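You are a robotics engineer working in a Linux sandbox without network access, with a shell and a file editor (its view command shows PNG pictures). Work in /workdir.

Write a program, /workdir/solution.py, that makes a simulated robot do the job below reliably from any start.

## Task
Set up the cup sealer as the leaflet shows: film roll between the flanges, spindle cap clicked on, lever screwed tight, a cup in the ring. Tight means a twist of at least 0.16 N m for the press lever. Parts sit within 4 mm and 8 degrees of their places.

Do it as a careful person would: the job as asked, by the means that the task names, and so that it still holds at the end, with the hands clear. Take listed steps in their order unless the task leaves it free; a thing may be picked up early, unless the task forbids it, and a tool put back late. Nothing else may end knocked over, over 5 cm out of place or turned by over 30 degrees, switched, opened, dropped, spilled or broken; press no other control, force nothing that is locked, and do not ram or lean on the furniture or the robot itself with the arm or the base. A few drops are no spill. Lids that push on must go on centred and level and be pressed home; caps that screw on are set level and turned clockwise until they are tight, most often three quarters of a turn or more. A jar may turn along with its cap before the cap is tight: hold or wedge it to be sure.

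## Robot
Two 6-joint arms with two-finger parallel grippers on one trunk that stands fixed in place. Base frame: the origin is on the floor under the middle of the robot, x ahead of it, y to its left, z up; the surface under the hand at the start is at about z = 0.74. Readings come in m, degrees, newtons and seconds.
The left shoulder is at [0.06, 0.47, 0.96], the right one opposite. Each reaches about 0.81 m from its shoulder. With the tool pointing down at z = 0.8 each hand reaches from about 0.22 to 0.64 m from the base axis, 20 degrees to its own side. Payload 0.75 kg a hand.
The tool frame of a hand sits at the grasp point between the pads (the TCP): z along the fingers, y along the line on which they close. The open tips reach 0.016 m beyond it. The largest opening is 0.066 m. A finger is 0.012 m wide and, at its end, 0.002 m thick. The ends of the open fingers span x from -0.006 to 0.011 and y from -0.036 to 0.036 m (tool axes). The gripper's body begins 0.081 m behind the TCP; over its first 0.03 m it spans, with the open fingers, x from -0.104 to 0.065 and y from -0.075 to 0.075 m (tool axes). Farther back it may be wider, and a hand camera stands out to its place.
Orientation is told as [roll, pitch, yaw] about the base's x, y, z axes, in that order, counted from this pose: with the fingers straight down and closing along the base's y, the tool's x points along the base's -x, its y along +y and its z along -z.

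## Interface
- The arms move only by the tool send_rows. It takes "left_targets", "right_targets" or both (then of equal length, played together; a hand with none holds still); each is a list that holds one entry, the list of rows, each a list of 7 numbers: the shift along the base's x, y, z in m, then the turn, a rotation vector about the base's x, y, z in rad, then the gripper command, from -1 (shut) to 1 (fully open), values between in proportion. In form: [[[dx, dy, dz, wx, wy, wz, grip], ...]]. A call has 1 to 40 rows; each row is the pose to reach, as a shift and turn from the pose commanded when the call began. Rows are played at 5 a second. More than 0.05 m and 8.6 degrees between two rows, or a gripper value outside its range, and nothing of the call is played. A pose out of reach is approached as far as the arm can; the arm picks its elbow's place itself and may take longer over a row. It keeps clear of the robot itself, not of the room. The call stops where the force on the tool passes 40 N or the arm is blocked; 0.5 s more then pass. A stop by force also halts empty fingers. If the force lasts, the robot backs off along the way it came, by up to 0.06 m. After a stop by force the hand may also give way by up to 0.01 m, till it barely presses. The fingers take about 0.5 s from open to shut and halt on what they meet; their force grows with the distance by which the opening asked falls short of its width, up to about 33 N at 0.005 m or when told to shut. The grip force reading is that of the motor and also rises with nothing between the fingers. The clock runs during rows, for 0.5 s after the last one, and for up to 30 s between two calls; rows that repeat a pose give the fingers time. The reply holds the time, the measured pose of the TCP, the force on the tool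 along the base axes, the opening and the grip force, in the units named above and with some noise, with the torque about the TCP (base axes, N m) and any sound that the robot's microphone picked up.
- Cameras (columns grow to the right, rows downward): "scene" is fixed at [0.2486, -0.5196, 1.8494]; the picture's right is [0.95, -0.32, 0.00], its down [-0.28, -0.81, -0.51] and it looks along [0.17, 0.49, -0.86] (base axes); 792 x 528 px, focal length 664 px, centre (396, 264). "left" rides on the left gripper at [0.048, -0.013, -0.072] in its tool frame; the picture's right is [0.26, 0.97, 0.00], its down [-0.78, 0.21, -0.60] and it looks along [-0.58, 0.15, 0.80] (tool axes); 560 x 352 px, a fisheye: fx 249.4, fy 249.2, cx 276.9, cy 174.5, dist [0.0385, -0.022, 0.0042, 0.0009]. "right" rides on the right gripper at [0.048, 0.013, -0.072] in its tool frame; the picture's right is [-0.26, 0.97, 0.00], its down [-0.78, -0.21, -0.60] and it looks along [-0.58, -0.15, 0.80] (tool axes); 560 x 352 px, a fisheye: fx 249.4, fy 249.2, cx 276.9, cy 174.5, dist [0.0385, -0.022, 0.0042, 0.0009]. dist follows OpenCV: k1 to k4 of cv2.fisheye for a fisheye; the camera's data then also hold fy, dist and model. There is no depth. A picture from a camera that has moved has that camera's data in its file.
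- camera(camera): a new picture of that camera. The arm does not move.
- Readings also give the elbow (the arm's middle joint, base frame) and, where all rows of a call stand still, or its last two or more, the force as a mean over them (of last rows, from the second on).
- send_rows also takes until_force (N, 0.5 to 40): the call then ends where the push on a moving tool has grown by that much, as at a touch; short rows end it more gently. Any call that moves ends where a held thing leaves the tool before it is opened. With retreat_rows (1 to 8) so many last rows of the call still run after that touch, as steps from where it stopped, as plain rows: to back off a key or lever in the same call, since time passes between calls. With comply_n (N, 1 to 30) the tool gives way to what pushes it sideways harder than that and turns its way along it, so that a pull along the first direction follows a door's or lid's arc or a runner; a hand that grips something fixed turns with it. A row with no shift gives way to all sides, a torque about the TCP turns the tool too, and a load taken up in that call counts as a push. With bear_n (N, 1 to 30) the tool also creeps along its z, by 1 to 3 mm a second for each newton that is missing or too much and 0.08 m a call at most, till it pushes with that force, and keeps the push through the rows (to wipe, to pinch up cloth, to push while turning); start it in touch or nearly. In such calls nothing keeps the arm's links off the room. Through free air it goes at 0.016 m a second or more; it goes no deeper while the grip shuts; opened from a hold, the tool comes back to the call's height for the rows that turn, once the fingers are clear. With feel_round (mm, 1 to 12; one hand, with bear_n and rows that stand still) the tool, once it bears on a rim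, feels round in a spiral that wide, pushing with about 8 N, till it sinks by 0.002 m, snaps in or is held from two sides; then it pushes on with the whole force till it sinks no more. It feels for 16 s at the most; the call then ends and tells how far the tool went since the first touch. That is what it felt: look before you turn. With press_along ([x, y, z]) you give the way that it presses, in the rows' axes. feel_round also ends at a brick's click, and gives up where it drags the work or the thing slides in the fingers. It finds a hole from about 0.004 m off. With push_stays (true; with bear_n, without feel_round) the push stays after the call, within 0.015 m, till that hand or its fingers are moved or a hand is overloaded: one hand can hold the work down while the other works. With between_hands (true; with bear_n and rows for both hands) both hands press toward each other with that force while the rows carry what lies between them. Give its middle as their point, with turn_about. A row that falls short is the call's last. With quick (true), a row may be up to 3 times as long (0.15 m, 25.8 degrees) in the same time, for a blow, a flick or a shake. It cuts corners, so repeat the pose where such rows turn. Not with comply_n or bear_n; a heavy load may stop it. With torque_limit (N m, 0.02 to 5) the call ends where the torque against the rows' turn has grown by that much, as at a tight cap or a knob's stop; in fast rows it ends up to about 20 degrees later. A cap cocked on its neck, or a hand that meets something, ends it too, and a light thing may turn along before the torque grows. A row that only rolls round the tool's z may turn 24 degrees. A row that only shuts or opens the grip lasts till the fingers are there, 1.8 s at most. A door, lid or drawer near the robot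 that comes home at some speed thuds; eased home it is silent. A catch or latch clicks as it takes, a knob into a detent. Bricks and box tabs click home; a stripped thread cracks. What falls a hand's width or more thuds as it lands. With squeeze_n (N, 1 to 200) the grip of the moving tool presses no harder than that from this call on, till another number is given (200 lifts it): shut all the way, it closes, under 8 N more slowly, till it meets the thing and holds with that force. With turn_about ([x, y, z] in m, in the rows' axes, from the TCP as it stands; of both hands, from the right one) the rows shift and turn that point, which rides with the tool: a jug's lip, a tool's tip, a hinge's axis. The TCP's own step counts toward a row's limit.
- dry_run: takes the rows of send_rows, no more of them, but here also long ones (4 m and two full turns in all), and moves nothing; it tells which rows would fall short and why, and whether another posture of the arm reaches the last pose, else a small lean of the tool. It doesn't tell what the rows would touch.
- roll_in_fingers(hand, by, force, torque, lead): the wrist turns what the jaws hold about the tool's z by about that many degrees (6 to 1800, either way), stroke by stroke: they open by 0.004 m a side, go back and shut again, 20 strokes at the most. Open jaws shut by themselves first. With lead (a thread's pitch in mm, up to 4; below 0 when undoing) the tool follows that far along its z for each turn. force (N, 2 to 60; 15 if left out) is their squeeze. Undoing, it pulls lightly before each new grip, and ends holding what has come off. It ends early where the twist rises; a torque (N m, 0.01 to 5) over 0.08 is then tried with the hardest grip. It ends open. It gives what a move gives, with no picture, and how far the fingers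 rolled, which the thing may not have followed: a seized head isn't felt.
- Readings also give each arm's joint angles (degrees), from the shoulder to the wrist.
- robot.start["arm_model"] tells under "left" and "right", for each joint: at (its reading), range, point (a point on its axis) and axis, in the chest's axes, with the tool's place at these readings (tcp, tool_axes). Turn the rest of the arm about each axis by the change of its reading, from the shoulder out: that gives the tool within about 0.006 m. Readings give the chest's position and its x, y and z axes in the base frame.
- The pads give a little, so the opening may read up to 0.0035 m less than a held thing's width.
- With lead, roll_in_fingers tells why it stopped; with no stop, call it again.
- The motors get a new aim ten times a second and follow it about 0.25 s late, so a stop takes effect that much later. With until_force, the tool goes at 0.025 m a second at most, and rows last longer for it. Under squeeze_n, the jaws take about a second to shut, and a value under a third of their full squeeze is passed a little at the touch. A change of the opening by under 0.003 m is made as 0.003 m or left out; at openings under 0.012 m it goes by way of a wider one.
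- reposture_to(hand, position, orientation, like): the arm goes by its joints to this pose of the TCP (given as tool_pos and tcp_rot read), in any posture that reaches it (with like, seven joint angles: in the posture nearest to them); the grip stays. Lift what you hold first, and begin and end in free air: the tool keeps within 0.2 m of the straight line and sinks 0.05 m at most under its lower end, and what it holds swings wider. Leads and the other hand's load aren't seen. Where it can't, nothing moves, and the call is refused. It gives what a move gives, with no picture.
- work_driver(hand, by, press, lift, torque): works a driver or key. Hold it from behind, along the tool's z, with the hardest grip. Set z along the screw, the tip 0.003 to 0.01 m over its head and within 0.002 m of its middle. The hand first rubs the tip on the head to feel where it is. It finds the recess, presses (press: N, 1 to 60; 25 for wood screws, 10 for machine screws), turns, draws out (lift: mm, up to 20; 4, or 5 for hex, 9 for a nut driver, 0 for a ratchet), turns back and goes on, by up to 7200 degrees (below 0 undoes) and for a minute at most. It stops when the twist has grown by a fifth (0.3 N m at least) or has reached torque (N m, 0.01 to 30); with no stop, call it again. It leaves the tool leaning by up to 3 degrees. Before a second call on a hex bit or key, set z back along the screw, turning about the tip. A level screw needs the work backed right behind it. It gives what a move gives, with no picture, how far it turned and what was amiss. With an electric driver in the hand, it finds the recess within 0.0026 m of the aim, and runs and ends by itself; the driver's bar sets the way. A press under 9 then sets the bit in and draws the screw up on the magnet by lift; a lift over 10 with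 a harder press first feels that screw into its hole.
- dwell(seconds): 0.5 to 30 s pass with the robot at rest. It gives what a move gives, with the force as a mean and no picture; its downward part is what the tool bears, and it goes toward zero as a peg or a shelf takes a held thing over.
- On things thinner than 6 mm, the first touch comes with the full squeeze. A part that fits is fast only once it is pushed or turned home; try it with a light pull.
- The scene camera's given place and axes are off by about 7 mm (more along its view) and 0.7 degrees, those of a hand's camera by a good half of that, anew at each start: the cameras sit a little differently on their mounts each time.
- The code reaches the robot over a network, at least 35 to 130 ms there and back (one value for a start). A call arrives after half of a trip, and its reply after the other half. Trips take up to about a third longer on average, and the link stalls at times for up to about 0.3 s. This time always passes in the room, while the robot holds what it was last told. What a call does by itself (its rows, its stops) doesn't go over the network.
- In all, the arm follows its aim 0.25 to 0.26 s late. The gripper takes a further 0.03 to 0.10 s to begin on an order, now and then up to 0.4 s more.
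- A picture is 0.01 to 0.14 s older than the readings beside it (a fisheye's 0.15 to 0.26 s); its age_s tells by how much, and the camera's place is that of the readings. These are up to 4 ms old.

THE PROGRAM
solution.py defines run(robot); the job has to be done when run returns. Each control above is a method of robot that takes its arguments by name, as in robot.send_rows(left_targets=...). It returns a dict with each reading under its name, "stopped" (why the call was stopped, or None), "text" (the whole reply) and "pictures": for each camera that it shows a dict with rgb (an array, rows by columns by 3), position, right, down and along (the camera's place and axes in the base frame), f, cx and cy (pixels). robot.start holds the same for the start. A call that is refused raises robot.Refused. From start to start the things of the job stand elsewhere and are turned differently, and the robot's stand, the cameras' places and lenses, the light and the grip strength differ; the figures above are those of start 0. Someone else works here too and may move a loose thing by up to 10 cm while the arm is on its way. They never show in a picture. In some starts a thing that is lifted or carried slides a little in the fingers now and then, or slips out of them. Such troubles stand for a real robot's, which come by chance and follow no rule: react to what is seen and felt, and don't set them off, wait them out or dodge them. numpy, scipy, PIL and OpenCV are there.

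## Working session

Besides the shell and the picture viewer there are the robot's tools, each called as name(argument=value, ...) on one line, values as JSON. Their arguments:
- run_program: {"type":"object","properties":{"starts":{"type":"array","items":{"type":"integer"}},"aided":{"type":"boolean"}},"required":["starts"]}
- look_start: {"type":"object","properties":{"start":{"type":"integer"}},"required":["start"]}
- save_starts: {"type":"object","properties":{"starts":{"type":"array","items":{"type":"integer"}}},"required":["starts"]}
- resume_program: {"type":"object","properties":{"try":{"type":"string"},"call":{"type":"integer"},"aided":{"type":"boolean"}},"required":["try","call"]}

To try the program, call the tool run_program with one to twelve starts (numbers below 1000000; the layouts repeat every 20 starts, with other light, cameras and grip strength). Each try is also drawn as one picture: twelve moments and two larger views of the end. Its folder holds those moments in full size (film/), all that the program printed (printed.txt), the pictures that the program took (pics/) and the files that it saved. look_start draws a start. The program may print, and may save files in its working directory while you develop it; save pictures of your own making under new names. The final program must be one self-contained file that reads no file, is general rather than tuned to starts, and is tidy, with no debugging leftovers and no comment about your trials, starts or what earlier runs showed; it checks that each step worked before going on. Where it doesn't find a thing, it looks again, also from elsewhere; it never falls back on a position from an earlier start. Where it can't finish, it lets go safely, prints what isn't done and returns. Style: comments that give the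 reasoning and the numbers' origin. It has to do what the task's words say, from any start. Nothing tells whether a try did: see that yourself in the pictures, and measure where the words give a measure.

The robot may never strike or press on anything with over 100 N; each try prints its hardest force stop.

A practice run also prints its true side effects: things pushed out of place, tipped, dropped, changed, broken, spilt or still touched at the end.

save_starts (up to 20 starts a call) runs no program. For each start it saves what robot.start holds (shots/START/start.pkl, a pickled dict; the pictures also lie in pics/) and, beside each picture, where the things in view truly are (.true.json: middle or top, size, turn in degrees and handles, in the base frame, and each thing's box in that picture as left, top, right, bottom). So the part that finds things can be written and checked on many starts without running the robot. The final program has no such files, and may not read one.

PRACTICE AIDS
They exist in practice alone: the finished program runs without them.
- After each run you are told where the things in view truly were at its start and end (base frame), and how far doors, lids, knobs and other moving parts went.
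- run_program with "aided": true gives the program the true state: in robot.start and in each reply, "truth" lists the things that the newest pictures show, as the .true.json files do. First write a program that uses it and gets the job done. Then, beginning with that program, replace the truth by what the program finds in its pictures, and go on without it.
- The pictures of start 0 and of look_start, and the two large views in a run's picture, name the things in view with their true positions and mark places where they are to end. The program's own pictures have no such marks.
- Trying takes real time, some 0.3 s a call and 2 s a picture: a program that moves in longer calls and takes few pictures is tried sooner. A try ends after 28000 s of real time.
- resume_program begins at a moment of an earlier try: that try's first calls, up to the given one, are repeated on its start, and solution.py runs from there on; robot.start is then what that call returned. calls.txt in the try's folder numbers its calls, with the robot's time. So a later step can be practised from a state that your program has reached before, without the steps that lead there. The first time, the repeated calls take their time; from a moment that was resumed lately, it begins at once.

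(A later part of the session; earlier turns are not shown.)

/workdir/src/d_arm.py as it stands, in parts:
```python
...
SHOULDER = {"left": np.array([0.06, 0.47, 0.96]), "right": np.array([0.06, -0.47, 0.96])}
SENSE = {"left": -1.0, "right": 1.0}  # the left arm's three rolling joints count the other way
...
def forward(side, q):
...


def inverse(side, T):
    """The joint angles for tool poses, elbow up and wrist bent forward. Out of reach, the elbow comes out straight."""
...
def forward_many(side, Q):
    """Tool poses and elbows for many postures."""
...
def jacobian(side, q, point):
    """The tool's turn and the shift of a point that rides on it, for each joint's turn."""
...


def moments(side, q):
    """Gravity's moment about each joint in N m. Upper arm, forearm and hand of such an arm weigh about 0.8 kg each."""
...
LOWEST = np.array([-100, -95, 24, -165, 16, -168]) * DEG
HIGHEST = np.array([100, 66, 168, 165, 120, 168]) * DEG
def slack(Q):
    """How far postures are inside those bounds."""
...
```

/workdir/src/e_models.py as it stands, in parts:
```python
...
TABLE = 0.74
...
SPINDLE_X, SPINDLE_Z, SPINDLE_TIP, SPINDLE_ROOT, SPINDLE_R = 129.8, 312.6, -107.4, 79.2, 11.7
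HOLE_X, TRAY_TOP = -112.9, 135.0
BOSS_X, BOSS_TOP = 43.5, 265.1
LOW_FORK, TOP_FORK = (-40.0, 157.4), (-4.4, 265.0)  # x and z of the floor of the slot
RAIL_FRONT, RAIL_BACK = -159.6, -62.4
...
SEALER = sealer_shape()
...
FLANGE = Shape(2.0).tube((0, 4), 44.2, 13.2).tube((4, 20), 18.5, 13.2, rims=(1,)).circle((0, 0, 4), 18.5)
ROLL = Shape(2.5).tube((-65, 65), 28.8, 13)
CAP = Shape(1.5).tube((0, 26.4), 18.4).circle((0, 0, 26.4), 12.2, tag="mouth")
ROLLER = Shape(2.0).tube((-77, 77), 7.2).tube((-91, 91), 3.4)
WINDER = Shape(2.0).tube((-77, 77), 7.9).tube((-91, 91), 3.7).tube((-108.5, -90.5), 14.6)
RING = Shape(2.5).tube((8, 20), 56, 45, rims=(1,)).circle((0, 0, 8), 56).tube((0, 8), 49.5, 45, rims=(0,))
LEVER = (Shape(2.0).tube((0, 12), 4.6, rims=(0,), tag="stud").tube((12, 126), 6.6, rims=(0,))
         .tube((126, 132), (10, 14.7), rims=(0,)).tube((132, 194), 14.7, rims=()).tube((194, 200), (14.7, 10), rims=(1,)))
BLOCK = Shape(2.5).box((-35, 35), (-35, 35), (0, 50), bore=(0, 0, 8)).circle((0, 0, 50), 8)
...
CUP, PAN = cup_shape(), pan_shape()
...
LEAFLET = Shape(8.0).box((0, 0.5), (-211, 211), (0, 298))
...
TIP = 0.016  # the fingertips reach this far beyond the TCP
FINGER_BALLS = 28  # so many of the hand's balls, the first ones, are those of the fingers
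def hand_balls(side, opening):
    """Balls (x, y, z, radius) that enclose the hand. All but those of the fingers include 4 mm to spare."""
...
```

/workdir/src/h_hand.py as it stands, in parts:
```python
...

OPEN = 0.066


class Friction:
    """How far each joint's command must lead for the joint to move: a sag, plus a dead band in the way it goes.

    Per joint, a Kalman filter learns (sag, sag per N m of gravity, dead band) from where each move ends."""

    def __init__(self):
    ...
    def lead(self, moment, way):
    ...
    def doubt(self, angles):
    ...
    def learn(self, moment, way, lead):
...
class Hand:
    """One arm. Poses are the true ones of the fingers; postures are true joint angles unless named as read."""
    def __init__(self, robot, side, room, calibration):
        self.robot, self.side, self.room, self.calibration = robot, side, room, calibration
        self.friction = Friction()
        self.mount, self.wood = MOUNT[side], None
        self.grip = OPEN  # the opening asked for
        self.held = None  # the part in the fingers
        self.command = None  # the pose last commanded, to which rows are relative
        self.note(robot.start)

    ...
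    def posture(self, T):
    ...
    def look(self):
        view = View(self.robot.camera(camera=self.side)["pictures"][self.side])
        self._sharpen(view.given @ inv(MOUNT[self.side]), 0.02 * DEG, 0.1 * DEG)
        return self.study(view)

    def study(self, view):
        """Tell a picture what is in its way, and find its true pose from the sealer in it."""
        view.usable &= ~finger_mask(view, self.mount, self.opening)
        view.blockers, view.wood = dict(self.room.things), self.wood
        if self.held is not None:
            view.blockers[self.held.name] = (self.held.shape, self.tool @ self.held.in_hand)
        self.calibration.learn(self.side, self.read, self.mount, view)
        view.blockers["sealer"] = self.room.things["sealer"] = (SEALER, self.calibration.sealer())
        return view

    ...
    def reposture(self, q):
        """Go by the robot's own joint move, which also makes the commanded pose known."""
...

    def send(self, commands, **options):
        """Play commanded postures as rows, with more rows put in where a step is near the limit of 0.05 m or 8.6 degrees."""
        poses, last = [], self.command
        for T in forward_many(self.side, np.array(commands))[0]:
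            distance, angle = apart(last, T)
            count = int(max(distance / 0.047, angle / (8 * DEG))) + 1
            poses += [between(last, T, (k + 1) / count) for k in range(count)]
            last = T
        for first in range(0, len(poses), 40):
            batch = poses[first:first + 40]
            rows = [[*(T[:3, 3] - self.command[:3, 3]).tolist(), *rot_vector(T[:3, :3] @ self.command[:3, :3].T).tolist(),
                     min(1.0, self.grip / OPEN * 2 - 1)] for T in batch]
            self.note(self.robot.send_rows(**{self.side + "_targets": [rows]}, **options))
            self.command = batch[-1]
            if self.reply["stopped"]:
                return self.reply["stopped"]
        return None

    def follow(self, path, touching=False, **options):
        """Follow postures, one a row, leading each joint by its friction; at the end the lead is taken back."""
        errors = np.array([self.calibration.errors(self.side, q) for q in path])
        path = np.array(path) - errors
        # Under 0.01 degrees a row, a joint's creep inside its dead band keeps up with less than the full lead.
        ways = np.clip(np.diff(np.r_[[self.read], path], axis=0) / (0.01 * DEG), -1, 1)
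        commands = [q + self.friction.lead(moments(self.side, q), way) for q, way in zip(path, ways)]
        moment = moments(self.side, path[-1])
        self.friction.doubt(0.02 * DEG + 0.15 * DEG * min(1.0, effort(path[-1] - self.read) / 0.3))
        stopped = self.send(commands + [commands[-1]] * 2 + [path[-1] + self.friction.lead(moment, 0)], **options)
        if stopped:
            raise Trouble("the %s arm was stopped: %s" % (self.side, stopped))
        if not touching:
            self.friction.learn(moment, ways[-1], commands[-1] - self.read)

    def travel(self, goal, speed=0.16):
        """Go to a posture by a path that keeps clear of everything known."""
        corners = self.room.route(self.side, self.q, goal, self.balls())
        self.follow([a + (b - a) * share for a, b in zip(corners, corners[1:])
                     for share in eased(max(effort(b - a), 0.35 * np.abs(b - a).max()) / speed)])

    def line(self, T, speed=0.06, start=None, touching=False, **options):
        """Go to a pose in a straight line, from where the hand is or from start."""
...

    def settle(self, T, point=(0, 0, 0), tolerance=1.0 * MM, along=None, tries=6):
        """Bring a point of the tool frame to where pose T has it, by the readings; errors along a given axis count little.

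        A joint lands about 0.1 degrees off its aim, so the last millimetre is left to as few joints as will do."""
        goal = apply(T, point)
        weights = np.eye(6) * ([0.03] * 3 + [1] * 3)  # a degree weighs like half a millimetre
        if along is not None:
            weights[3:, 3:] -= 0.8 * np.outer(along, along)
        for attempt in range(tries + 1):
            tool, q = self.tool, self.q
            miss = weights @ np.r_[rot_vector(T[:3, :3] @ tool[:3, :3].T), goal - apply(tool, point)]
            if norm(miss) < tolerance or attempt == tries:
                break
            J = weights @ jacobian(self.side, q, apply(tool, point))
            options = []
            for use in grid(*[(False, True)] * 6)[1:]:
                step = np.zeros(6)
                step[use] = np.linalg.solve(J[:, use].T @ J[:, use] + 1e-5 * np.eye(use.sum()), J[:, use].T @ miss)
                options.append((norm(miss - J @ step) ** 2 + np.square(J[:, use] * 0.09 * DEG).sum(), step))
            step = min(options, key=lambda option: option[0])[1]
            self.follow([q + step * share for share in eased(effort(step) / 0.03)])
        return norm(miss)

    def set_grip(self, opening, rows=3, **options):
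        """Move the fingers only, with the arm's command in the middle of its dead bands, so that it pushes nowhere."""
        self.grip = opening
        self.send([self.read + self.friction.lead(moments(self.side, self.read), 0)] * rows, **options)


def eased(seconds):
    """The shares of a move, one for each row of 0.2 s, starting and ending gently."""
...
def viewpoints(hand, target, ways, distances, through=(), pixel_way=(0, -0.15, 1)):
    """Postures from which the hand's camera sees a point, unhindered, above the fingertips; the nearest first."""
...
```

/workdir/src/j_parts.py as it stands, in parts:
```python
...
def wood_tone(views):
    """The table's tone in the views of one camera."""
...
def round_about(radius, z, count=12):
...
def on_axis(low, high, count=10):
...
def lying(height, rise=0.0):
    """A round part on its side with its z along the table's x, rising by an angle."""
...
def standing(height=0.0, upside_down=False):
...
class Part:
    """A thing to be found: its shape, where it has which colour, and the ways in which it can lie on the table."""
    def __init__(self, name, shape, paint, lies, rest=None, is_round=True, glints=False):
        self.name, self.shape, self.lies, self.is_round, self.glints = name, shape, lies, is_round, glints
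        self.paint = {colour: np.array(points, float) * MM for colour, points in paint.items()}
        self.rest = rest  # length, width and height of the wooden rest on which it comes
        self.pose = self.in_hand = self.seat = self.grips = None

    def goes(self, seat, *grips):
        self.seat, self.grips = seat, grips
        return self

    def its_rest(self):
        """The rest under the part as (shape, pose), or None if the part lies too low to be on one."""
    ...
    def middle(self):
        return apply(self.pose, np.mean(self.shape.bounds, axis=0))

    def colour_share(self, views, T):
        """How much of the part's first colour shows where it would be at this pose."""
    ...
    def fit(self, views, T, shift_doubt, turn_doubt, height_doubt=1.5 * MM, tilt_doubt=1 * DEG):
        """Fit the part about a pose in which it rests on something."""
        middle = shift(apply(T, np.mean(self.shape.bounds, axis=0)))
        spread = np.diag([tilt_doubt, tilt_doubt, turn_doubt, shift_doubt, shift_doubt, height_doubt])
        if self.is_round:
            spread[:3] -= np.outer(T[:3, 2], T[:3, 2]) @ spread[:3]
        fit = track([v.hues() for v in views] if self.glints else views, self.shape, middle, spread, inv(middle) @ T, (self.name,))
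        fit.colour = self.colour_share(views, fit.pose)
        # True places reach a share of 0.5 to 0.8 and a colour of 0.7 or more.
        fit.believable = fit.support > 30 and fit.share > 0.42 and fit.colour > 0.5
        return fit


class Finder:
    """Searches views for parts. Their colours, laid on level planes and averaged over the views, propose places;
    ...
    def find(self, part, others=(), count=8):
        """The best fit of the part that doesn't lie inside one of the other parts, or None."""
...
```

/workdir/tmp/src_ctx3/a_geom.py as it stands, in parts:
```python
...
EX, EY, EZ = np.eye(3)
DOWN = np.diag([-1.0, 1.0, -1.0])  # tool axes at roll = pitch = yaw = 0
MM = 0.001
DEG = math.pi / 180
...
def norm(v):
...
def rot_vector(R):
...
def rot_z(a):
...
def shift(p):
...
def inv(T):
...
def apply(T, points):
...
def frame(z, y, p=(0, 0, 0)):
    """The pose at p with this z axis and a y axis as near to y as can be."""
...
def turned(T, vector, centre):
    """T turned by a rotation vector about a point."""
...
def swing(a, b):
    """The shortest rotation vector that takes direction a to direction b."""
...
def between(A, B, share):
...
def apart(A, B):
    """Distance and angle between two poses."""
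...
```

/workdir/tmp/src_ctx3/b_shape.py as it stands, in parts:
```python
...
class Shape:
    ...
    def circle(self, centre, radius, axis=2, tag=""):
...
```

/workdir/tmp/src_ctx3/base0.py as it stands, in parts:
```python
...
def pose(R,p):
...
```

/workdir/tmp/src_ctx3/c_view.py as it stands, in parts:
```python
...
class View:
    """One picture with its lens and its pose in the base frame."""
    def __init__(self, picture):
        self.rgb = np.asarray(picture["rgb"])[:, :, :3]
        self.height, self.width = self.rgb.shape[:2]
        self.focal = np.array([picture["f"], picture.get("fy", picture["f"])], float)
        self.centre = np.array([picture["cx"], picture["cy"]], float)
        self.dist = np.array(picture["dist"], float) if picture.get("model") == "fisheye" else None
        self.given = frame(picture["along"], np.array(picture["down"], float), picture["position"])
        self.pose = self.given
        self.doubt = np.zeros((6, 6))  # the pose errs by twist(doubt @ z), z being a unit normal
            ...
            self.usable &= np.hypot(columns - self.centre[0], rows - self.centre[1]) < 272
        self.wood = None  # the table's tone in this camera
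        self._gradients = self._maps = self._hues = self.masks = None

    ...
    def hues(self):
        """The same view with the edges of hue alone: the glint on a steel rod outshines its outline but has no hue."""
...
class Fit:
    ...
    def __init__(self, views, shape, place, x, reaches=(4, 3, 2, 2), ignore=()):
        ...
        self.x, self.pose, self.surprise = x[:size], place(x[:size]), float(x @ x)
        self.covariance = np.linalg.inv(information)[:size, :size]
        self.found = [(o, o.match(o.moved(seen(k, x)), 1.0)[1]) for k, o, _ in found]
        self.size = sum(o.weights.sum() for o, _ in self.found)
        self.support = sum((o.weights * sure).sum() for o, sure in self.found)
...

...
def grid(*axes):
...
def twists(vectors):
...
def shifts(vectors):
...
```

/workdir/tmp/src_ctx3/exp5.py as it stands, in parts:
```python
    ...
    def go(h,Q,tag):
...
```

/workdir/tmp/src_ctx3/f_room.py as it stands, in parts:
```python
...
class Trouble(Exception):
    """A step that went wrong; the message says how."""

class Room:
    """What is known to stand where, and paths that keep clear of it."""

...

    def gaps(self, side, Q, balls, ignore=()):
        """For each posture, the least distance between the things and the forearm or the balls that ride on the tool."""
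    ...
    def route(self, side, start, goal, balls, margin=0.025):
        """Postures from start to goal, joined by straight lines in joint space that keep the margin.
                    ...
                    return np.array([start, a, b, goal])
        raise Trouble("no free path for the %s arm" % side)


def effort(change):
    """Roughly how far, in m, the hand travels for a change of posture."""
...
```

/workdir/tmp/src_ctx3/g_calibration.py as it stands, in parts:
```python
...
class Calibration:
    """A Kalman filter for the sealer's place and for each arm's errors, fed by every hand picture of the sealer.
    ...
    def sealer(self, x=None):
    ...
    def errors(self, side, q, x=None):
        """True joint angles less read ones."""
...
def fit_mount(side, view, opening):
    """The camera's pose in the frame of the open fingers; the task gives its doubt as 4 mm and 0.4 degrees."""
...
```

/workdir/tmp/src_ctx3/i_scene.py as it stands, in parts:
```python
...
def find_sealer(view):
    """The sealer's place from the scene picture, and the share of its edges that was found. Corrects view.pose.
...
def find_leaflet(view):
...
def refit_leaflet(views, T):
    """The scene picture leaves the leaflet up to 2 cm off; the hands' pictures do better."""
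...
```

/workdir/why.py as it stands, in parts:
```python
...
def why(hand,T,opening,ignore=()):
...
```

```bash
cd /workdir && export OMP_NUM_THREADS=1 OPENBLAS_NUM_THREADS=1
python3 - <<'E'
p='/workdir/src/h_hand.py'; s=open(p).read()
a=s.index('    def send(self'); b=s.index('    def settle(')
s=s[:a]+'''    def send(self, commands, **options):
        """Play commanded postures as rows, with more rows put in where a step is near the limit of 0.05 m or 8.6 degrees."""
        poses, last = [], self.command
        for T in forward_many(self.side, np.array(commands))[0]:
            distance, angle = apart(last, T)
            count = int(max(distance / 0.047, angle / (8 * DEG))) + 1
            poses += [between(last, T, (k + 1) / count) for k in range(count)]
            last = T
        for first in range(0, len(poses), 40):
            batch = poses[first:first + 40]
            rows = [[*(T[:3, 3] - self.command[:3, 3]).tolist(), *rot_vector(T[:3, :3] @ self.command[:3, :3].T).tolist(),
                     min(1.0, self.grip / OPEN * 2 - 1)] for T in batch]
            self.note(self.robot.send_rows(**{self.side + "_targets": [rows]}, **options))
            self.command = batch[-1]
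            if self.reply["stopped"]:
                self.command = forward(self.side, self.read)
                raise Stopped("the %s arm was stopped: %s" % (self.side, self.reply["stopped"]))

    def strain(self, q, push=(0, 0, 0)):
        """How far the joints give under the held part's weight and under a push with the tool."""
        tool = forward(self.side, q)
        torque = jacobian(self.side, q, tool[:3, 3])[3:].T @ push
        if self.held is not None:
            torque += jacobian(self.side, q, apply(tool @ self.held.in_hand, self.held.centre))[5] * self.held.weight
        return torque / STIFFNESS

    def aim(self, q, way=0.0, push=(0, 0, 0)):
        """The command that takes the joints, going this way, to a read posture."""
        return q + self.friction.lead(moments(self.side, q), way) + self.strain(q, push)

    def follow(self, path, push=None, **options):
        """Follow postures, one a row, leading each joint by its friction; at the end the lead is taken back.

        A push, even one of zero, says that the hand may touch something; it builds up over the first rows."""
        path = np.array(path) - [self.calibration.errors(self.side, q) for q in path]
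        # Under 0.01 degrees a row, a joint's creep inside its dead band keeps up with less than the full lead.
        ways = np.clip(np.diff(np.r_[[self.read if push is None else path[0]], path], axis=0) / (0.01 * DEG), -1, 1)
        force = np.zeros(3) if push is None else np.array(push, float)
        commands = [self.aim(q, way, force * min(1.0, (k + 1) / 4)) for k, (q, way) in enumerate(zip(path, ways))]
        self.friction.doubt(0.02 * DEG + 0.15 * DEG * min(1.0, effort(path[-1] - self.read) / 0.3))
        self.send(commands + [self.aim(path[-1], ways[-1], force)] * 2 + [self.aim(path[-1], 0, force)], **options)
        if push is None:
            self.friction.learn(moments(self.side, path[-1]), ways[-1], commands[-1] - self.strain(path[-1]) - self.read)

    def travel(self, goal, speed=0.16):
        """Go to a posture by a path that keeps clear of everything known."""
        corners = self.room.route(self.side, self.q, goal, self.balls())
        self.follow([a + (b - a) * share for a, b in zip(corners, corners[1:])
                     for share in eased(max(effort(b - a), 0.35 * np.abs(b - a).max()) / speed)])

    def trace(self, poses, push=None, **options):
        path = self.posture(np.array(poses))
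        if slack(path).min() < -6 * DEG:
            raise Trouble("a straight move of the %s hand leaves its reach" % self.side)
        self.follow(path, push, **options)

    def line(self, T, speed=0.06, start=None, push=None, **options):
        """Go to a pose in a straight line, from where the hand is or from start."""
        start = self.tool if start is None else start
        distance, angle = apart(start, T)
        shares = eased(max(distance, 0.15 * angle) / speed)
        self.trace([between(start, T, share) for share in (shares if push is None else np.r_[0, shares])], push, **options)

    def wiggle(self, T, point, way, radius, force):
        """Press a point of the tool frame along a way while it circles about where pose T has it and rocks about the way."""
        side = frame(way, np.roll(way, 1))[:3, :3]
        angles = np.arange(33) * 2 * math.pi / 10
        sizes = radius * np.minimum(1, np.minimum(angles, angles[::-1]) / 3)
        self.trace([shift(size * side @ (math.cos(a), math.sin(a), 0)) @ turned(T, way * 4 * size * math.sin(0.62 * a), apply(T, point))
                    for a, size in zip(angles, sizes)], force * way)

'''+s[b:]
s=s.replace('''        self.send([self.read + self.friction.lead(moments(self.side, self.read), 0)] * rows, **options)''','''        self.send([self.aim(self.read)] * rows, **options)''')
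s=s.replace('''OPEN = 0.066

''','''OPEN = 0.066
STIFFNESS = np.array([135, 50, 230, 40, 60, 20])  # N m per rad: the motors' torque against how far they lag


class Stopped(Trouble):
    """The robot ended a move by itself."""

''')
open(p,'w').write(s)

p='/workdir/src/j_parts.py'; s=open(p).read()
s=s.replace('''        self.pose = self.in_hand = self.seat = self.grips = None

    def goes(self, seat, *grips):
        self.seat, self.grips = seat, grips
        return self
''','''        self.centre = np.mean(shape.bounds, axis=0)
        self.pose = self.in_hand = self.seat = self.grips = self.weight = None

    def goes(self, seat, weight, *grips):
        self.seat, self.weight, self.grips = seat, weight, grips
        return self
''').replace("return apply(self.pose, np.mean(self.shape.bounds, axis=0))","return apply(self.pose, self.centre)").replace("middle = shift(apply(T, np.mean(self.shape.bounds, axis=0)))","middle = shift(apply(T, self.centre))")
open(p,'w').write(s)
E
cat > src/k_kit.py <<'E'
# ---------------------------------------------------------------- how each part is held and where it belongs

class Grips:
    """Tool poses in a part's frame that all meet the same width. Each option is (the point between the pads that
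    lies `reach` short of the fingertips, the way the fingers point, the line on which they close, reach, cost)."""

    def __init__(self, width, opening, options):
        self.width, self.opening = width * MM, opening * MM
        self.poses = np.array([frame(along, side * np.array(across, float), np.array(point) * MM) @ shift((0, 0, reach * MM - TIP))
                               for point, along, across, reach, _ in options for side in (-1, 1)])
        self.costs = np.repeat([option[-1] for option in options], 2)


def leaning(way, toward, degrees):
    return math.cos(degrees * DEG) * np.array(way) + math.sin(degrees * DEG) * np.array(toward)


def across_axis(width, opening, heights, leans, reaches):
    """Grips across a round part's axis. heights and reaches map to their costs; a lean is toward the part's z."""
    return Grips(width, opening, [((0, 0, z), leaning(-EX, EZ, lean), EY, reach, heights[z] + reaches[reach] + 0.001 * abs(lean))
                                  for z in heights for lean in leans for reach in reaches])


class Seat:
    """A part's place in the sealer's frame and the way it goes in. Distances count back from the place: at `mouth`
    the part meets what takes it, and from `safe` on it stays there when let go. `nose` is the point of the part
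    that goes in first; about that point it may be slanted by the given turns."""

    def __init__(self, place, way, mouth, safe=0.0, nose=(0, 0, 0), slants=()):
        self.place, self.way, self.mouth, self.safe = place, np.array(way, float), mouth * MM, safe * MM
        self.nose = np.array(nose) * MM
        self.places = [place] + [turned(place, np.array(slant) * DEG, apply(place, self.nose)) for slant in slants]

    def short_by(self, distance, slant=0):
        return shift(-self.way * distance) @ self.places[slant]


def on_spindle(y, nose, outward=False, safe=None, slants=()):
    """A seat on the spindle for a part whose origin comes to y and whose leading face lies `nose` beyond that."""
    place = frame(-EY if outward else EY, EZ, np.array([SPINDLE_X, y, SPINDLE_Z]) * MM)
    mouth = y + nose - SPINDLE_TIP
    return Seat(place, EY, mouth, 0 if safe is None else mouth - safe, (0, 0, nose), slants)


def in_forks(fork):
    return Seat(frame(EY, EZ, np.array([fork[0], 0, fork[1] + 3.7]) * MM), -EZ, 15)


def upright(x, z):
    return shift(np.array([x, 0, z]) * MM)


def make_parts():
    """The parts in the leaflet's order. The first way of lying is the one on its rest, the others are those after a fall."""
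    def flange(name, seat):
        part = Part(name, FLANGE, {"orange": np.r_[round_about(34, 2, 16), round_about(15, 13, 6)]},
                    [lying(47.7, -2), standing(), standing(20, True)], rest=(44, 120, 26))
        return part.goes(seat, 0.4, Grips(4, 26, [((r, 0, 2), leaning(-EX, EY, lean), EZ, 10, 0.015 * (r - 31))
                                                  for r in (31, 34, 37, 40) for lean in range(-75, 76, 15)]),
                         across_axis(37, 54, {14: 0}, range(-70, -19, 10), {5: 0.1, 8: 0}))

    def rod(width):
        return across_axis(width, width + 14, {0: 0, -25: 0.1, 25: 0.1, -58: 0.35, 58: 0.35}, range(-45, 46, 15),
                           {3: 0.4, 5: 0.2, 9: 0})

    roll = Part("film roll", ROLL, {"film": np.r_[on_axis(-58, 58) + (0, 16, 0), on_axis(-58, 58) - (0, 16, 0)],
                                    "teal": on_axis(-15, 25, 4)}, [lying(36), lying(28.5)], rest=(100, 56, 12))
    cap = Part("cap", CAP, {"black": np.r_[round_about(10, 6, 6), round_about(10, 20, 6)]}, [lying(28), lying(19)], rest=(40, 44, 12))
    roller = Part("roller", ROLLER, {"grey": on_axis(-85, 85, 16)}, [lying(26), lying(8)], rest=(90, 34, 20), glints=True)
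    winder = Part("winder", WINDER, {"blue": np.r_[on_axis(-72, 72, 12), round_about(8, -100, 6)]}, [lying(26), lying(11, -2.3)],
                  rest=(90, 34, 20))
    pan = Part("pan", PAN, {"grey": np.r_[grid((-38, -13, 13, 38), (-42, -14, 14, 42), [5]), grid([-51], (-16, 0, 16), [31])]},
               [standing()], is_round=False)
    ring = Part("ring", RING, {"grey": round_about(50.5, 20, 24)}, [standing()])
    cup = Part("cup", CUP, {"grey": np.r_[round_about(46, 104, 16), on_axis(5, 95, 5), round_about(25, 50, 8)]}, [standing()])
    lever = Part("lever", LEVER, {"red": on_axis(135, 192, 6), "grey": on_axis(52, 120, 6)}, [lying(7, 3), standing(4)], glints=True)
    return [
        flange("inner flange", on_spindle(SPINDLE_ROOT - 20, 20, safe=23, slants=[(0, 0, 6)])),
        roll.goes(on_spindle(SPINDLE_ROOT - 85, 65, safe=90), 1.5,
                  across_axis(57.5, 66, {0: 0, -15: 0.1, 15: 0.1, -30: 0.25, 30: 0.25}, range(-50, 51, 10), {14: 0})),
        flange("outer flange", on_spindle(SPINDLE_ROOT - 150, 0, True, safe=24)),
        cap.goes(on_spindle(SPINDLE_ROOT - 196.4, 26.4), 0.2, across_axis(37, 56, {12: 0}, range(10, 71, 10), {7: 0.1, 11: 0})),
        roller.goes(in_forks(LOW_FORK), 1.0, rod(15)),
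        winder.goes(in_forks(TOP_FORK), 0.5, rod(16)),
        pan.goes(Seat(upright(RAIL_BACK - 47, 12.5), EX, 55, 52), 0.7,
                 Grips(49, 66, [((-51, 0, 26), leaning(-EZ, EX, lean), EY, 6, 0) for lean in range(-40, 61, 5)])),
        ring.goes(Seat(upright(HOLE_X, TRAY_TOP - 8), -EZ, 8), 0.6,
                  Grips(11, 30, [((50.5, 0, 17), leaning(-EZ, EY, lean), EX, 5, 0.003 * abs(lean)) for lean in range(-45, 46, 15)])),
        cup.goes(Seat(upright(HOLE_X, TRAY_TOP + 12 - 102), -EZ, 102, 12), 0.1,
                 Grips(4, 24, [((46, 0, 102), leaning(-EZ, EY, lean), EX, 7, 0.003 * abs(lean)) for lean in range(-45, 46, 15)])),
        lever.goes(Seat(upright(BOSS_X, BOSS_TOP - 12), -EZ, 12, 10), 1.2,
                   across_axis(29.4, 50, {142: 0, 160: 0.1, 180: 0.2}, range(-60, 1, 10), {7: 0.15, 11: 0}),
                   across_axis(13.2, 30, {85: 0, 108: 0}, range(-60, 1, 10), {5: 0.2, 8: 0.05}))]


def make_block():
    return Part("block", BLOCK, {"brown": grid((-27, -9, 9, 27), (-27, -9, 9, 27), [48])}, [standing()], is_round=False)


E
cat > src/l_plan.py <<'E'
# ---------------------------------------------------------------- choosing a grip

STAND_OFF, LIFT, RUN_UP = 0.06, 0.06, 0.03  # back from a grip, up from the table, and before a seat's mouth
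# What each joint should have to spare. A nearly straight elbow or wrist makes the hand's place unsteady.
SPARE = np.array([10, 10, 22, 10, 14, 10]) * DEG


def comfort(hand, runs, opening, ignore=()):
    """How well an arm manages runs of tool poses: 1 with enough to spare at every joint and 10 mm all round
    (4 mm for the fingers), below 0 not at all."""
    Q = hand.posture(runs)
    rating = np.minimum((np.minimum(Q - LOWEST, HIGHEST - Q) / SPARE).min((-1, -2)), 2.0)
    rating[np.abs(np.diff(Q, axis=-2)).max((-1, -2), initial=0) > 60 * DEG] = -1
    balls = hand_balls(hand.side, opening)
    balls[:FINGER_BALLS, 3] -= 6 * MM
    for k in range(Q.shape[-2]):
        good = rating > 0
        if good.any():
            rating[good] = np.minimum(rating[good], hand.room.gaps(hand.side, Q[good][:, k], balls, ignore) / 0.01)
    return rating


def merit(*comforts, cost=0.0):
    """Chiefly the least of some comforts, up to 1; far below 0 where one of them is nil."""
    least = functools.reduce(np.minimum, comforts)
    return np.where(least > 0, np.minimum(least, 1) + 0.05 * sum(comforts) - cost, -9)


def best_index(ratings):
    return np.unravel_index(ratings.argmax(), ratings.shape)


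def backed(tools):
    """Runs that lead to these tool poses along the fingers."""
    return tools[..., None, :, :] @ shifts(np.outer((0, 0.3, 0.6, 1), (0, 0, -STAND_OFF)))


def spun(part, poses):
    """The poses at every turn about a round part's axis, along a new first dimension."""
    angles = np.arange(0, 360, 10) * DEG if part.is_round else [0.0]
    return twists(np.outer(angles, (0, 0, 1, 0, 0, 0)))[:, None] @ poses


def rate_picking(hand, part, grips):
    tools = part.pose @ spun(part, grips.poses)
    lifted = shifts(np.outer((0.5, 1), EZ * LIFT)) @ tools[..., None, :, :]
    return np.minimum(comfort(hand, backed(tools), grips.opening), comfort(hand, lifted, grips.width, (part.name,)))


def rate_moving(hand, part, places, in_part, width):
    """For tool poses in the part's frame: the comfort of taking the part through some places and leaving it at the last."""
    runs = places @ in_part[..., None, :, :]
    return np.minimum(comfort(hand, runs, width, (part.name,)), comfort(hand, backed(runs[..., -1, :, :]), width + 0.008, (part.name,)))


def rate_placing(hand, part, seat, in_part, width):
    """The comfort of putting the part safely in a seat, for each slant of the seat along a new first dimension."""
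    distances = np.linspace(seat.mouth + RUN_UP, seat.safe, 4)
    ratings = np.array([rate_moving(hand, part, np.array([hand.calibration.sealer() @ seat.short_by(d, slant) for d in distances]),
                                    in_part, width) for slant in range(len(seat.places))])
    ratings[1:] = np.minimum(ratings[1:], 0.8)
    return ratings


def choose_grip(hands, part, seat):
    """The merit, the hand, the family of grips and the tool pose in the part's frame that best serve both picking and placing."""
    options = [(-9, None, None, None)]
    for hand in hands:
        for grips in part.grips:
            picking = rate_picking(hand, part, grips)
            usable = np.flatnonzero(picking.max(0) > 0)
            if len(usable):
                in_part, picking = spun(part, grips.poses[usable]), picking[:, usable]
                placing = rate_placing(hand, part, seat, in_part, grips.width).max((0, 1))
                ratings = merit(picking.max(0), placing, cost=grips.costs[usable])
                k = ratings.argmax()
                options.append((ratings[k], hand, grips, in_part[picking[:, k].argmax(), k]))
    return max(options, key=lambda option: option[0])


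def choose_slide(hands, part, short):
    """For a part that is `short` of its seat: how near to it the best new grip brings it, the hand, the family
    of grips and the tool pose in the part's frame."""
    options = [(-9, None, None, None, None)]
    for hand in hands:
        for grips in part.grips:
            in_part = spun(part, grips.poses)
            costs = np.broadcast_to(grips.costs, in_part.shape[:2])
            taking = comfort(hand, backed(part.pose @ in_part), grips.opening)
            in_part, costs, taking = in_part[taking > 0], costs[taking > 0], taking[taking > 0]
            for end in np.arange(0, max(short - 0.012, MM), 0.012) if len(taking) else []:
                places = np.array([hand.calibration.sealer() @ part.seat.short_by(d) for d in np.linspace(short, end, 4)])
                moving = rate_moving(hand, part, places @ spin_of(part, inv(places[0]) @ part.pose), in_part, grips.width)
                ratings = merit(taking, moving, cost=0.3 * costs + 0.3 * (end > 0) + 0.6 * end / short)
                options.append((ratings.max(), end, hand, grips, in_part[ratings.argmax()]))
    return max(options, key=lambda option: option[0])


def spin_of(part, T):
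    """The turn about a round part's axis that comes nearest to T."""
    return pose(rot_z(math.atan2(T[1, 0] - T[0, 1], T[0, 0] + T[1, 1]) * part.is_round))


E
cat > src/m_job.py <<'E'
# ---------------------------------------------------------------- looking, picking and placing

PARK = {side: inverse(side, pose(DOWN, (0.28, SHOULDER[side][1], 1.15))) for side in SENSE}


class Bench:
    """The two hands and what they know of the table."""

    def __init__(self, robot):
        self.robot, self.room = robot, Room()
        scene = View(robot.start["pictures"]["scene"])
        place, share = find_sealer(scene)
        self.calibration = Calibration(*place)
        self.room.things.update(sealer=(SEALER, self.calibration.sealer()), leaflet=(LEAFLET, find_leaflet(scene)))
        self.hands = [Hand(robot, side, self.room, self.calibration) for side in ("right", "left")]
        for hand in self.hands:
            view = View(robot.start["pictures"][hand.side])
            hand.mount = fit_mount(hand.side, view, hand.opening)[0]
            hand.study(view)
        for hand in self.hands:
            hand.reposture(PARK[hand.side])
        self.parts, self.block = make_parts(), make_block()

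    # -- looking

    def use(self, hand):
        """Only one arm works at a time; the other waits over its own side of the table."""
        for other in self.hands:
            if other is not hand and effort(other.q - PARK[other.side]) > 0.08:
                other.travel(PARK[other.side])
        return hand

    def peek(self, hand, postures):
        """A picture from the first of these postures that can be reached, as a list of one view or none."""
        for q in postures[:3]:
            try:
                self.use(hand).travel(q)
            except NoPath:
                continue
            return [hand.look()]
        return []

    def tour(self, hand):
        """Pictures of the sealer in unlike postures, for the calibration, and then of the hand's side of the table."""
        side, views, used = -SENSE[hand.side], [], [hand.q]
        for target, way in (((-0.03, 0, 0.18), (0.5, -0.6 * side, -0.6)), ((0.03, 0.06 * side, 0.2), (0.1, -0.7 * side, -0.7)),
                            ((-0.08, 0, 0.15), (0.4, -0.8 * side, -0.5))):
            Q = viewpoints(hand, apply(self.calibration.sealer(), target), [way], (0.3, 0.36), ("sealer",))
            views += self.peek(hand, sorted(Q, key=lambda q: -min(norm(q - u) for u in used)) if views else Q)
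            used.append(hand.q)
        for x, y in ((0.34, 0.2), (0.52, 0.22), (0.68, 0.22), (0.66, 0.42), (0.5, 0.42), (0.34, 0.4)):
            views += self.overlook(hand, (x, self.calibration.sealer()[1, 3] + side * y))
        return views

    def overlook(self, hand, place):
        return self.peek(hand, viewpoints(hand, np.array([*place, TABLE + 0.01]), [(0, 0, -1), (0.25, 0, -1), (0.5, 0, -1)], (0.34, 0.38)))

    def survey(self):
        """Find every part. Until they are known, the hands stay above the tallest of them."""
        self.room.floor = TABLE + 0.21
        seen = {hand: self.tour(hand) for hand in self.hands}
        self.room.floor = TABLE
        for hand, views in seen.items():
            for view in views:
                view.pose, view.doubt = self.calibration.tool(hand.side, view.read) @ hand.mount, np.diag(Calibration.LEFT_OVER)
        self.room.things["leaflet"] = (LEAFLET, refit_leaflet(seen[self.hands[0]], self.room.things["leaflet"][1]))
        for hand, views in seen.items():
            for view in views:
                view.blockers = dict(self.room.things)
            hand.wood = wood_tone(views)
            for view in views:
                view.wood = hand.wood
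        finder, found = Finder(sum(seen.values(), [])), []
        for part in self.parts + [self.block]:
            fit = finder.find(part, found, 12)
            if fit is not None:
                part.pose = fit.pose
                found.append(part)
                for view in finder.views:
                    view.blockers[part.name] = (part.shape, part.pose)
        inner, roll, outer, cap = self.parts[:4]
        # They come lying the way they go on: the flanges' hubs apart, the roll's mark and the cap's closed end to the right.
        if inner in found and outer in found and inner.pose[1, 2] < outer.pose[1, 2]:
            inner.pose, outer.pose = outer.pose, inner.pose
        for part in (roll, cap):
            if part in found and part.pose[1, 2] < 0:
                part.pose = turned(part.pose, math.pi * part.pose[:3, 0], part.middle)
        for part in found:
            self.record(part, part.pose, True)

    def record(self, part, T, on_table=False):
        part.pose = T
        self.room.things[part.name] = (part.shape, T)
        if on_table and part.its_rest() is not None:
            self.room.things[part.name + " rest"] = part.its_rest()

    def side_view(self, hand, part, unlike, distances=(0.2, 0.26)):
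        """A close picture of a part along a way that differs by about 45 degrees from the given one."""
        ways = [np.array([math.cos(a) * math.cos(b), math.sin(a) * math.cos(b), -math.sin(b)])
                for b, count in ((85 * DEG, 1), (60 * DEG, 8), (38 * DEG, 12)) for a in np.arange(count) * 2 * math.pi / count]
        ways.sort(key=lambda way: abs(norm(swing(way, unlike)) - 45 * DEG))
        for first in range(0, len(ways), 7):
            views = self.peek(hand, viewpoints(hand, part.middle, ways[first:first + 7], distances, (part.name,)))
            if views:
                return views
        return []

    def close_fit(self, hand, part, views):
        """Fit a resting part in views of which the last is the hand's present one. Also gives the pose for that hand's use."""
        fit = part.fit(views, part.pose, 3 * MM, 2.5 * DEG, 2 * MM, 2 * DEG)
        if not fit.believable:
            raise Trouble("the %s is not where it was" % part.name)
        self.record(part, fit.pose)
        return hand.tool @ hand.mount @ inv(views[-1].pose) @ fit.seen[-1]

    # -- picking

    def take(self, hand, part, grips, in_part, views):
        """Grip a part that has just been seen in these views."""
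        back = shift((0, 0, -STAND_OFF))
        hand.grip = grips.opening
        self.use(hand).travel(hand.posture(part.pose @ in_part @ back))
        tool = self.close_fit(hand, part, views + [hand.look()]) @ in_part
        hand.line(tool @ shift((0, 0, -0.03)))
        hand.settle(tool @ shift((0, 0, -0.03)), along=tool[:3, 2], tolerance=1.5 * MM, tries=2)
        hand.line(tool, 0.03)
        hand.settle(tool, tolerance=1.5 * MM, tries=2)
        hand.set_grip(0.0, 6)
        if not -0.0045 < hand.opening - grips.width < 0.004:
            width = hand.opening
            self.back_off(hand, grips.opening)
            raise Trouble("the fingers closed to %.0f mm on the %s" % (width / MM, part.name))
        hand.held, hand.width, part.in_hand = part, grips.width, inv(in_part)
        part.in_hand[[0, 2], 3] += apply(inv(hand.tool), tool[:3, 3])[[0, 2]]
        del self.room.things[part.name]

    def back_off(self, hand, opening):
        hand.held = None
        hand.set_grip(min(opening, OPEN), 4)
        hand.line(hand.tool @ shift((0, 0, -STAND_OFF)), 0.05)

    def check_hold(self, hand):
        """Look at the held part and update how it sits in the fingers; gives the view."""
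        part, view = hand.held, hand.look()
        own = copy.copy(view)
        own.doubt = np.zeros((6, 6))
        # Flat pads leave it free to slide along them and to turn about the line on which they close.
        spread = np.diag([1.5 * DEG, 3 * DEG, 1.5 * DEG, 2 * MM, 0.7 * MM, 2 * MM])
        tool = view.pose @ inv(hand.mount)
        fit = track([own.hues() if part.glints else own], part.shape, tool, spread, part.in_hand, (part.name,))
        fit.colour = part.colour_share([own], fit.pose)
        if fit.share < 0.35 or fit.colour < 0.4:
            raise Trouble("the %s is not in the fingers as it was" % part.name)
        part.in_hand = inv(tool) @ fit.pose
        return view

    def pick(self, part, seat):
        rating, hand, grips, in_part = choose_grip(self.hands, part, seat)
        if rating < -1:
            raise Trouble("no grip serves for the %s" % part.name)
        views = self.side_view(hand, part, (part.pose @ in_part @ hand.mount)[:3, 2])
        self.close_fit(hand, part, views)
        rating, hand, grips, in_part = choose_grip([hand], part, seat)
        self.take(hand, part, grips, in_part, views)
        hand.friction.doubt(0.2 * DEG)
        hand.line(shift(EZ * LIFT) @ hand.tool, 0.04)
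        self.check_hold(hand)
        return hand

    # -- placing

    def put(self, hand, seat):
        """Put the held part in the mouth of a seat; gives the guide along which it goes on."""
        part = hand.held
        ratings = rate_placing(hand, part, seat, spun(part, inv(part.in_hand)[None]), hand.width)[..., 0]
        slant, k = best_index(ratings)
        if ratings[slant, k] < -0.2:
            raise Trouble("held like this, the %s can't be put in" % part.name)
        guide = Guide(hand, seat, spun(part, np.eye(4)[None])[k, 0], slant)
        hand.travel(hand.posture(guide.tool(seat.mouth + RUN_UP)))
        for attempt in range(3):
            guide.sight(self.check_hold(hand))
            hand.line(guide.tool(seat.mouth + 0.008), 0.04)
            guide.sight(self.check_hold(hand))
            hand.settle(guide.tool(seat.mouth + 0.008), guide.nose, along=guide.way, tries=4)
            if guide.enter():
                return guide
            hand.line(guide.tool(seat.mouth + 0.02), 0.03)
        raise Trouble("the %s doesn't go in" % part.name)

    def let_go(self, hand):
        part = hand.held
        self.record(part, hand.tool @ part.in_hand)
        self.back_off(hand, hand.width + 0.012)

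    def measure(self, hand, part, seat):
        """How far a part is short of its seat, from the hand's present picture and one from aside."""
        views = [hand.look()]
        views += self.side_view(hand, part, views[0].pose[:3, 2])
        fit = part.fit(views, part.pose, 3 * MM, 3 * DEG, 3 * MM, 3 * DEG)
        if not fit.believable:
            raise Trouble("the %s isn't seen where it was put" % part.name)
        self.record(part, fit.pose)
        place = self.calibration.sealer() @ seat.place
        miss = apply(place, part.centre) - part.middle
        way = self.calibration.sealer()[:3, :3] @ seat.way
        print('   %s: short %.1f aside %.1f tilt %.1f'%(part.name, miss@way/MM, norm(miss-way*(miss@way))/MM, norm(swing(place[:3,2],part.pose[:3,2]))/DEG))
        return miss @ way, views

    def fit_in(self, part):
        hand = self.pick(part, part.seat)
        guide = self.put(hand, part.seat)
        guide.slide(guide.furthest())
        self.let_go(hand)
        for _ in range(5):
            short, views = self.measure(hand, part, part.seat)
            if short < 2.5 * MM:
                return
            rating, end, hand, grips, in_part = choose_slide(self.hands, part, short)
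            if rating < -1:
                raise Trouble("neither hand can take the %s further" % part.name)
            self.take(hand, part, grips, in_part, views)
            guide = Guide(hand, part.seat, spin_of(part, inv(self.calibration.sealer() @ part.seat.place) @ part.pose))
            guide.sight(self.check_hold(hand))
            guide.slide(end)
            self.let_go(hand)


class Guide:
    """The line along which a held part goes into its seat, as tool poses."""

    def __init__(self, hand, seat, spin, slant=0):
        self.hand, self.part, self.seat, self.spin, self.slant = hand, hand.held, seat, spin, slant
        self.sealer = hand.calibration.sealer()

    def sight(self, view):
        """Take the sealer's place, as against this hand, from its present picture."""
        self.sealer = self.hand.tool @ self.hand.mount @ inv(view.pose) @ self.hand.calibration.sealer()

    def tool(self, short):
        return self.sealer @ self.seat.short_by(short, self.slant) @ self.spin @ inv(self.part.in_hand)

    @property
    def way(self):
        return self.sealer[:3, :3] @ self.seat.way

    @property
    def nose(self):
        return apply(self.part.in_hand, self.seat.nose)

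    @property
    def short(self):
        return (apply(self.tool(0), self.nose) - apply(self.hand.tool, self.nose)) @ self.way

    def enter(self):
        """Go into the mouth. The arm is soft, so a miss only presses lightly; then the part is wiggled in."""
        hand, mouth = self.hand, self.seat.mouth
        depth = min(mouth, 0.01)
        hand.line(self.tool(mouth - depth), 0.015, push=np.zeros(3))
        for radius in (2 * MM, 4 * MM, 6 * MM):
            if self.short < mouth - 0.55 * depth:
                return True
            hand.wiggle(self.tool(mouth - 0.5 * depth), self.nose, self.way, radius, 2.0)
        return self.short < mouth - 0.55 * depth

    def furthest(self):
        """How near to its seat the hand can bring the part in comfort."""
        for end in np.arange(0, self.seat.safe, 0.006):
            runs = np.array([self.tool(d) for d in np.linspace(self.seat.safe, end, 4)])
            places = runs @ self.part.in_hand
            if rate_moving(self.hand, self.part, places, inv(self.part.in_hand)[None], self.hand.width)[0] > 0.5:
                return end
        return self.seat.safe

    def slide(self, end):
        """Go on to `end` short of the seat; right into the seat it is pressed lightly."""
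        hand = self.hand
        hand.line(self.tool(end), 0.04, self.tool(self.short), self.way * (3.0 if end == 0 else 0.5))
        for force in (3.0, 6.0):
            if self.short > end + 3 * MM:
                hand.wiggle(self.tool(end), self.nose, self.way, 2 * MM, force)


E
python3 - <<'E'
p='/workdir/src/f_room.py'; s=open(p).read()
s=s.replace('''class Room:''','''class NoPath(Trouble):
    """A posture that can't be reached without touching something."""


class Room:''').replace('raise Trouble("no free path','raise NoPath("no free path')
open(p,'w').write(s)
p='/workdir/src/h_hand.py'; s=open(p).read()
s=s.replace("view.blockers, view.wood = dict(self.room.things), self.wood","view.blockers, view.wood, view.read = dict(self.room.things), self.wood, self.read")
s=s.replace("        self.held = None  # the part in the fingers","        self.held, self.width = None, 0.0  # the part in the fingers, and its width there")
open(p,'w').write(s)
p='/workdir/src/c_view.py'; s=open(p).read()
s=s.replace("        self.covariance = np.linalg.inv(information)[:size, :size]\n","        self.covariance = np.linalg.inv(information)[:size, :size]\n        self.seen = [seen(k, x) for k in range(len(views))]  # the pose as each view has it\n")
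s=s.replace("        self.wood = None  # the table's tone in this camera\n","        self.wood = self.read = None  # the table's tone in this camera, and the arm's readings\n")
open(p,'w').write(s)
E
cat > src/dbg.py <<'E'

# ---- development hooks
import pickle, traceback
from PIL import Image, ImageDraw
np.set_printoptions(precision=1, suppress=True, linewidth=200)
class DBG: n=0; robot=None; t=0; bench=None; log=open('log.txt','w')
def say(*a): print('%6.1f'%DBG.t,*a,file=DBG.log,flush=True)
def dump(fit,label):
    ims=[]
    for o,sure in fit.found:
        v=o.view; im=cv2.resize(v.rgb,None,fx=1.5,fy=1.5,interpolation=cv2.INTER_CUBIC).copy()
        for p,s in zip(o.pixels,sure):
            q=(p+.5)*1.5-.5; cv2.circle(im,(int(q[0]*16),int(q[1]*16)),11,(0,255,0) if s>.5 else (255,0,255),-1,cv2.LINE_AA,4)
        f=getattr(v,'fit',None)
        if f is not None and f is not fit:
            for o2,sure2 in f.found:
                for p in o2.pixels:
                    q=(p+.5)*1.5-.5; cv2.circle(im,(int(q[0]*16),int(q[1]*16)),8,(0,200,255),-1,cv2.LINE_AA,4)
        ims.append(im[::-1,::-1])
    if ims:
        DBG.n+=1; I=Image.fromarray(np.concatenate(ims,axis=1)); ImageDraw.Draw(I).text((3,3),'%d %s'%(DBG.n,label),fill=(255,255,0)); I.save('f%03d.jpg'%DBG.n,quality=88)
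    return DBG.n
_track=track; DBG.on=False
def track(views,shape,*a,**k):
    f=_track(views,shape,*a,**k)
    if DBG.on and shape is not SEALER:
        import sys
        fr=sys._getframe(1); who=fr.f_code.co_name+'<'+fr.f_back.f_code.co_name
        if 'find' not in who: say('  fit f%03d'%dump(f,who),who,'share %.2f support %.0f z'%(f.share,f.support),f.x,'sealer',[None if getattr(v,'fit',None) is None else round(v.fit.share,2) for v in views])
    return f
_note=Hand.note
def note(self,r):
    _note(self,r); DBG.t=r['time']
    extra=[l for l in r['text'].split('\n') if l and not l.startswith(('time','left','right','chest'))]
    if extra and DBG.on: say('  TEXT',' | '.join(extra)[:300])
Hand.note=note
def wrapm(cls,name,after):
    f=getattr(cls,name)
    def g(self,*a,**k):
        r=f(self,*a,**k)
        if DBG.on: after(self,r,*a,**k)
        return r
    setattr(cls,name,g)
def err(h,T): return (h.tool[:3,3]-T[:3,3])*1000
wrapm(Hand,'line',lambda h,r,T,*a,**k: say('  line',h.side[0],'err',err(h,T),'F',h.force,'q',(h.q/DEG).round()))
wrapm(Hand,'settle',lambda h,r,T,*a,**k: say('  settle %.1f'%(r*1000),err(h,T)))
wrapm(Hand,'wiggle',lambda h,r,T,p,w,rad,F: say('  wiggle',rad,F,err(h,T),'F',h.force))
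wrapm(Hand,'travel',lambda h,r,q,*a,**k: say('  travel',h.side[0],(q/DEG).round(),'err',(h.q-q)/DEG))
wrapm(Hand,'set_grip',lambda h,r,*a,**k: say('  grip %.1f force %.1f'%(h.opening*1000,h.reply[h.side+'_finger_force'])))
wrapm(Guide,'enter',lambda g,r: say(' enter',r,'depth %.1f'%((g.seat.mouth-g.short)*1000)))
wrapm(Guide,'slide',lambda g,r,end: say(' slide to %.1f: short %.1f'%(end*1000,g.short*1000)))
_cg=choose_grip
def choose_grip(hands,part,seat):
    r=_cg(hands,part,seat)
    if r[1]: say('choose',part.name,'%.2f'%r[0],r[1].side,part.grips.index(r[2]),'p',r[3][:3,3]*1000,'z',r[3][:3,2])
    return r
_cs=choose_slide
def choose_slide(hands,part,short):
    r=_cs(hands,part,short)
    if r[2]: say('slide',part.name,'%.2f'%r[0],'to %.0f'%(r[1]*1000),r[2].side,part.grips.index(r[3]),'p',r[4][:3,3]*1000,'z',r[4][:3,2])
    return r
E
cat > src/try1.py <<'E'
def run(robot):
    b=Bench(robot); b.survey(); DBG.on=True
    try:
        for p in b.parts[:4]: b.fit_in(p)
    except Exception:
        print(traceback.format_exc()[-900:])
E
./build.sh src/dbg.py src/try1.py
```

```text
(no output)
```

run_program(starts=[1])

```text
start 1: the program ran to its end; ended at 156 s after 52 calls; force stops 0; side effects: sealer inner is still touched; picture: runs/013_start1/film.png
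truly, at the start (base frame, m): orange flange middle [0.48, -0.182, 0.788], turned 108.0 degrees; orange flange middle [0.505, -0.261, 0.788], turned 108.0 degrees; film roll middle [0.322, -0.186, 0.776], turned -149.0 degrees; steel roller middle [0.652, 0.228, 0.766], turned 91.0 degrees; blue winder middle [0.543, 0.309, 0.766], turned 86.0 degrees; drip pan middle [0.309, 0.501, 0.756], turned -53.0 degrees; cup ring middle [0.308, 0.267, 0.75], turned -91.0 degrees; plastic cup middle [0.444, 0.193, 0.792], turned -102.0 degrees; spindle cap middle [0.352, -0.325, 0.768], turned -112.0 degrees; press lever middle [0.51, 0.543, 0.753], turned -70.0 degrees; roll rest middle [0.322, -0.186, 0.746], turned -59.0 degrees; cap rest middle [0.352, -0.325, 0.746], turned -112.0 degrees; flange rest middle [0.493, -0.222, 0.753], turned -72.0 degrees
truly, at the end (base frame, m): orange flange middle [0.563, -0.097, 1.053], turned 179.0 degrees; orange flange middle [0.505, -0.261, 0.788], turned 108.0 degrees; film roll middle [0.322, -0.186, 0.776], turned -149.0 degrees; steel roller middle [0.652, 0.228, 0.766], turned 91.0 degrees; blue winder middle [0.543, 0.309, 0.766], turned 86.0 degrees; drip pan middle [0.309, 0.501, 0.756], turned -53.0 degrees; cup ring middle [0.308, 0.267, 0.75], turned -91.0 degrees; plastic cup middle [0.444, 0.193, 0.792], turned -102.0 degrees; spindle cap middle [0.352, -0.325, 0.768], turned -112.0 degrees; press lever middle [0.51, 0.543, 0.753], turned -70.0 degrees; flange rest middle [0.493, -0.222, 0.753], turned -72.0 degrees; leaflet middle [0.804, -0.219, 0.873], turned -92.0 degrees; roll rest middle [0.322, -0.186, 0.746], turned -59.0 degrees; cap rest middle [0.352, -0.325, 0.746], turned -112.0 degrees; lever block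 middle [0.44, 0.43, 0.765], turned -90.0 degrees
Traceback (most recent call last):
  File "solution.py", line 1935, in run
    for p in b.parts[:4]: b.fit_in(p)
                          ~~~~~~~~^^^
  File "solution.py", line 1799, in fit_in
    guide = self.put(hand, part.seat)
  File "solution.py", line 1769, in put
    guide.sight(self.check_hold(hand))
                ~~~~~~~~~~~~~~~^^^^^^
  File "solution.py", line 1740, in check_hold
    raise Trouble("the %s is not in the fingers as it was" % part.name)
<run_path>.Trouble: the inner flange is not in the fingers as it was
```

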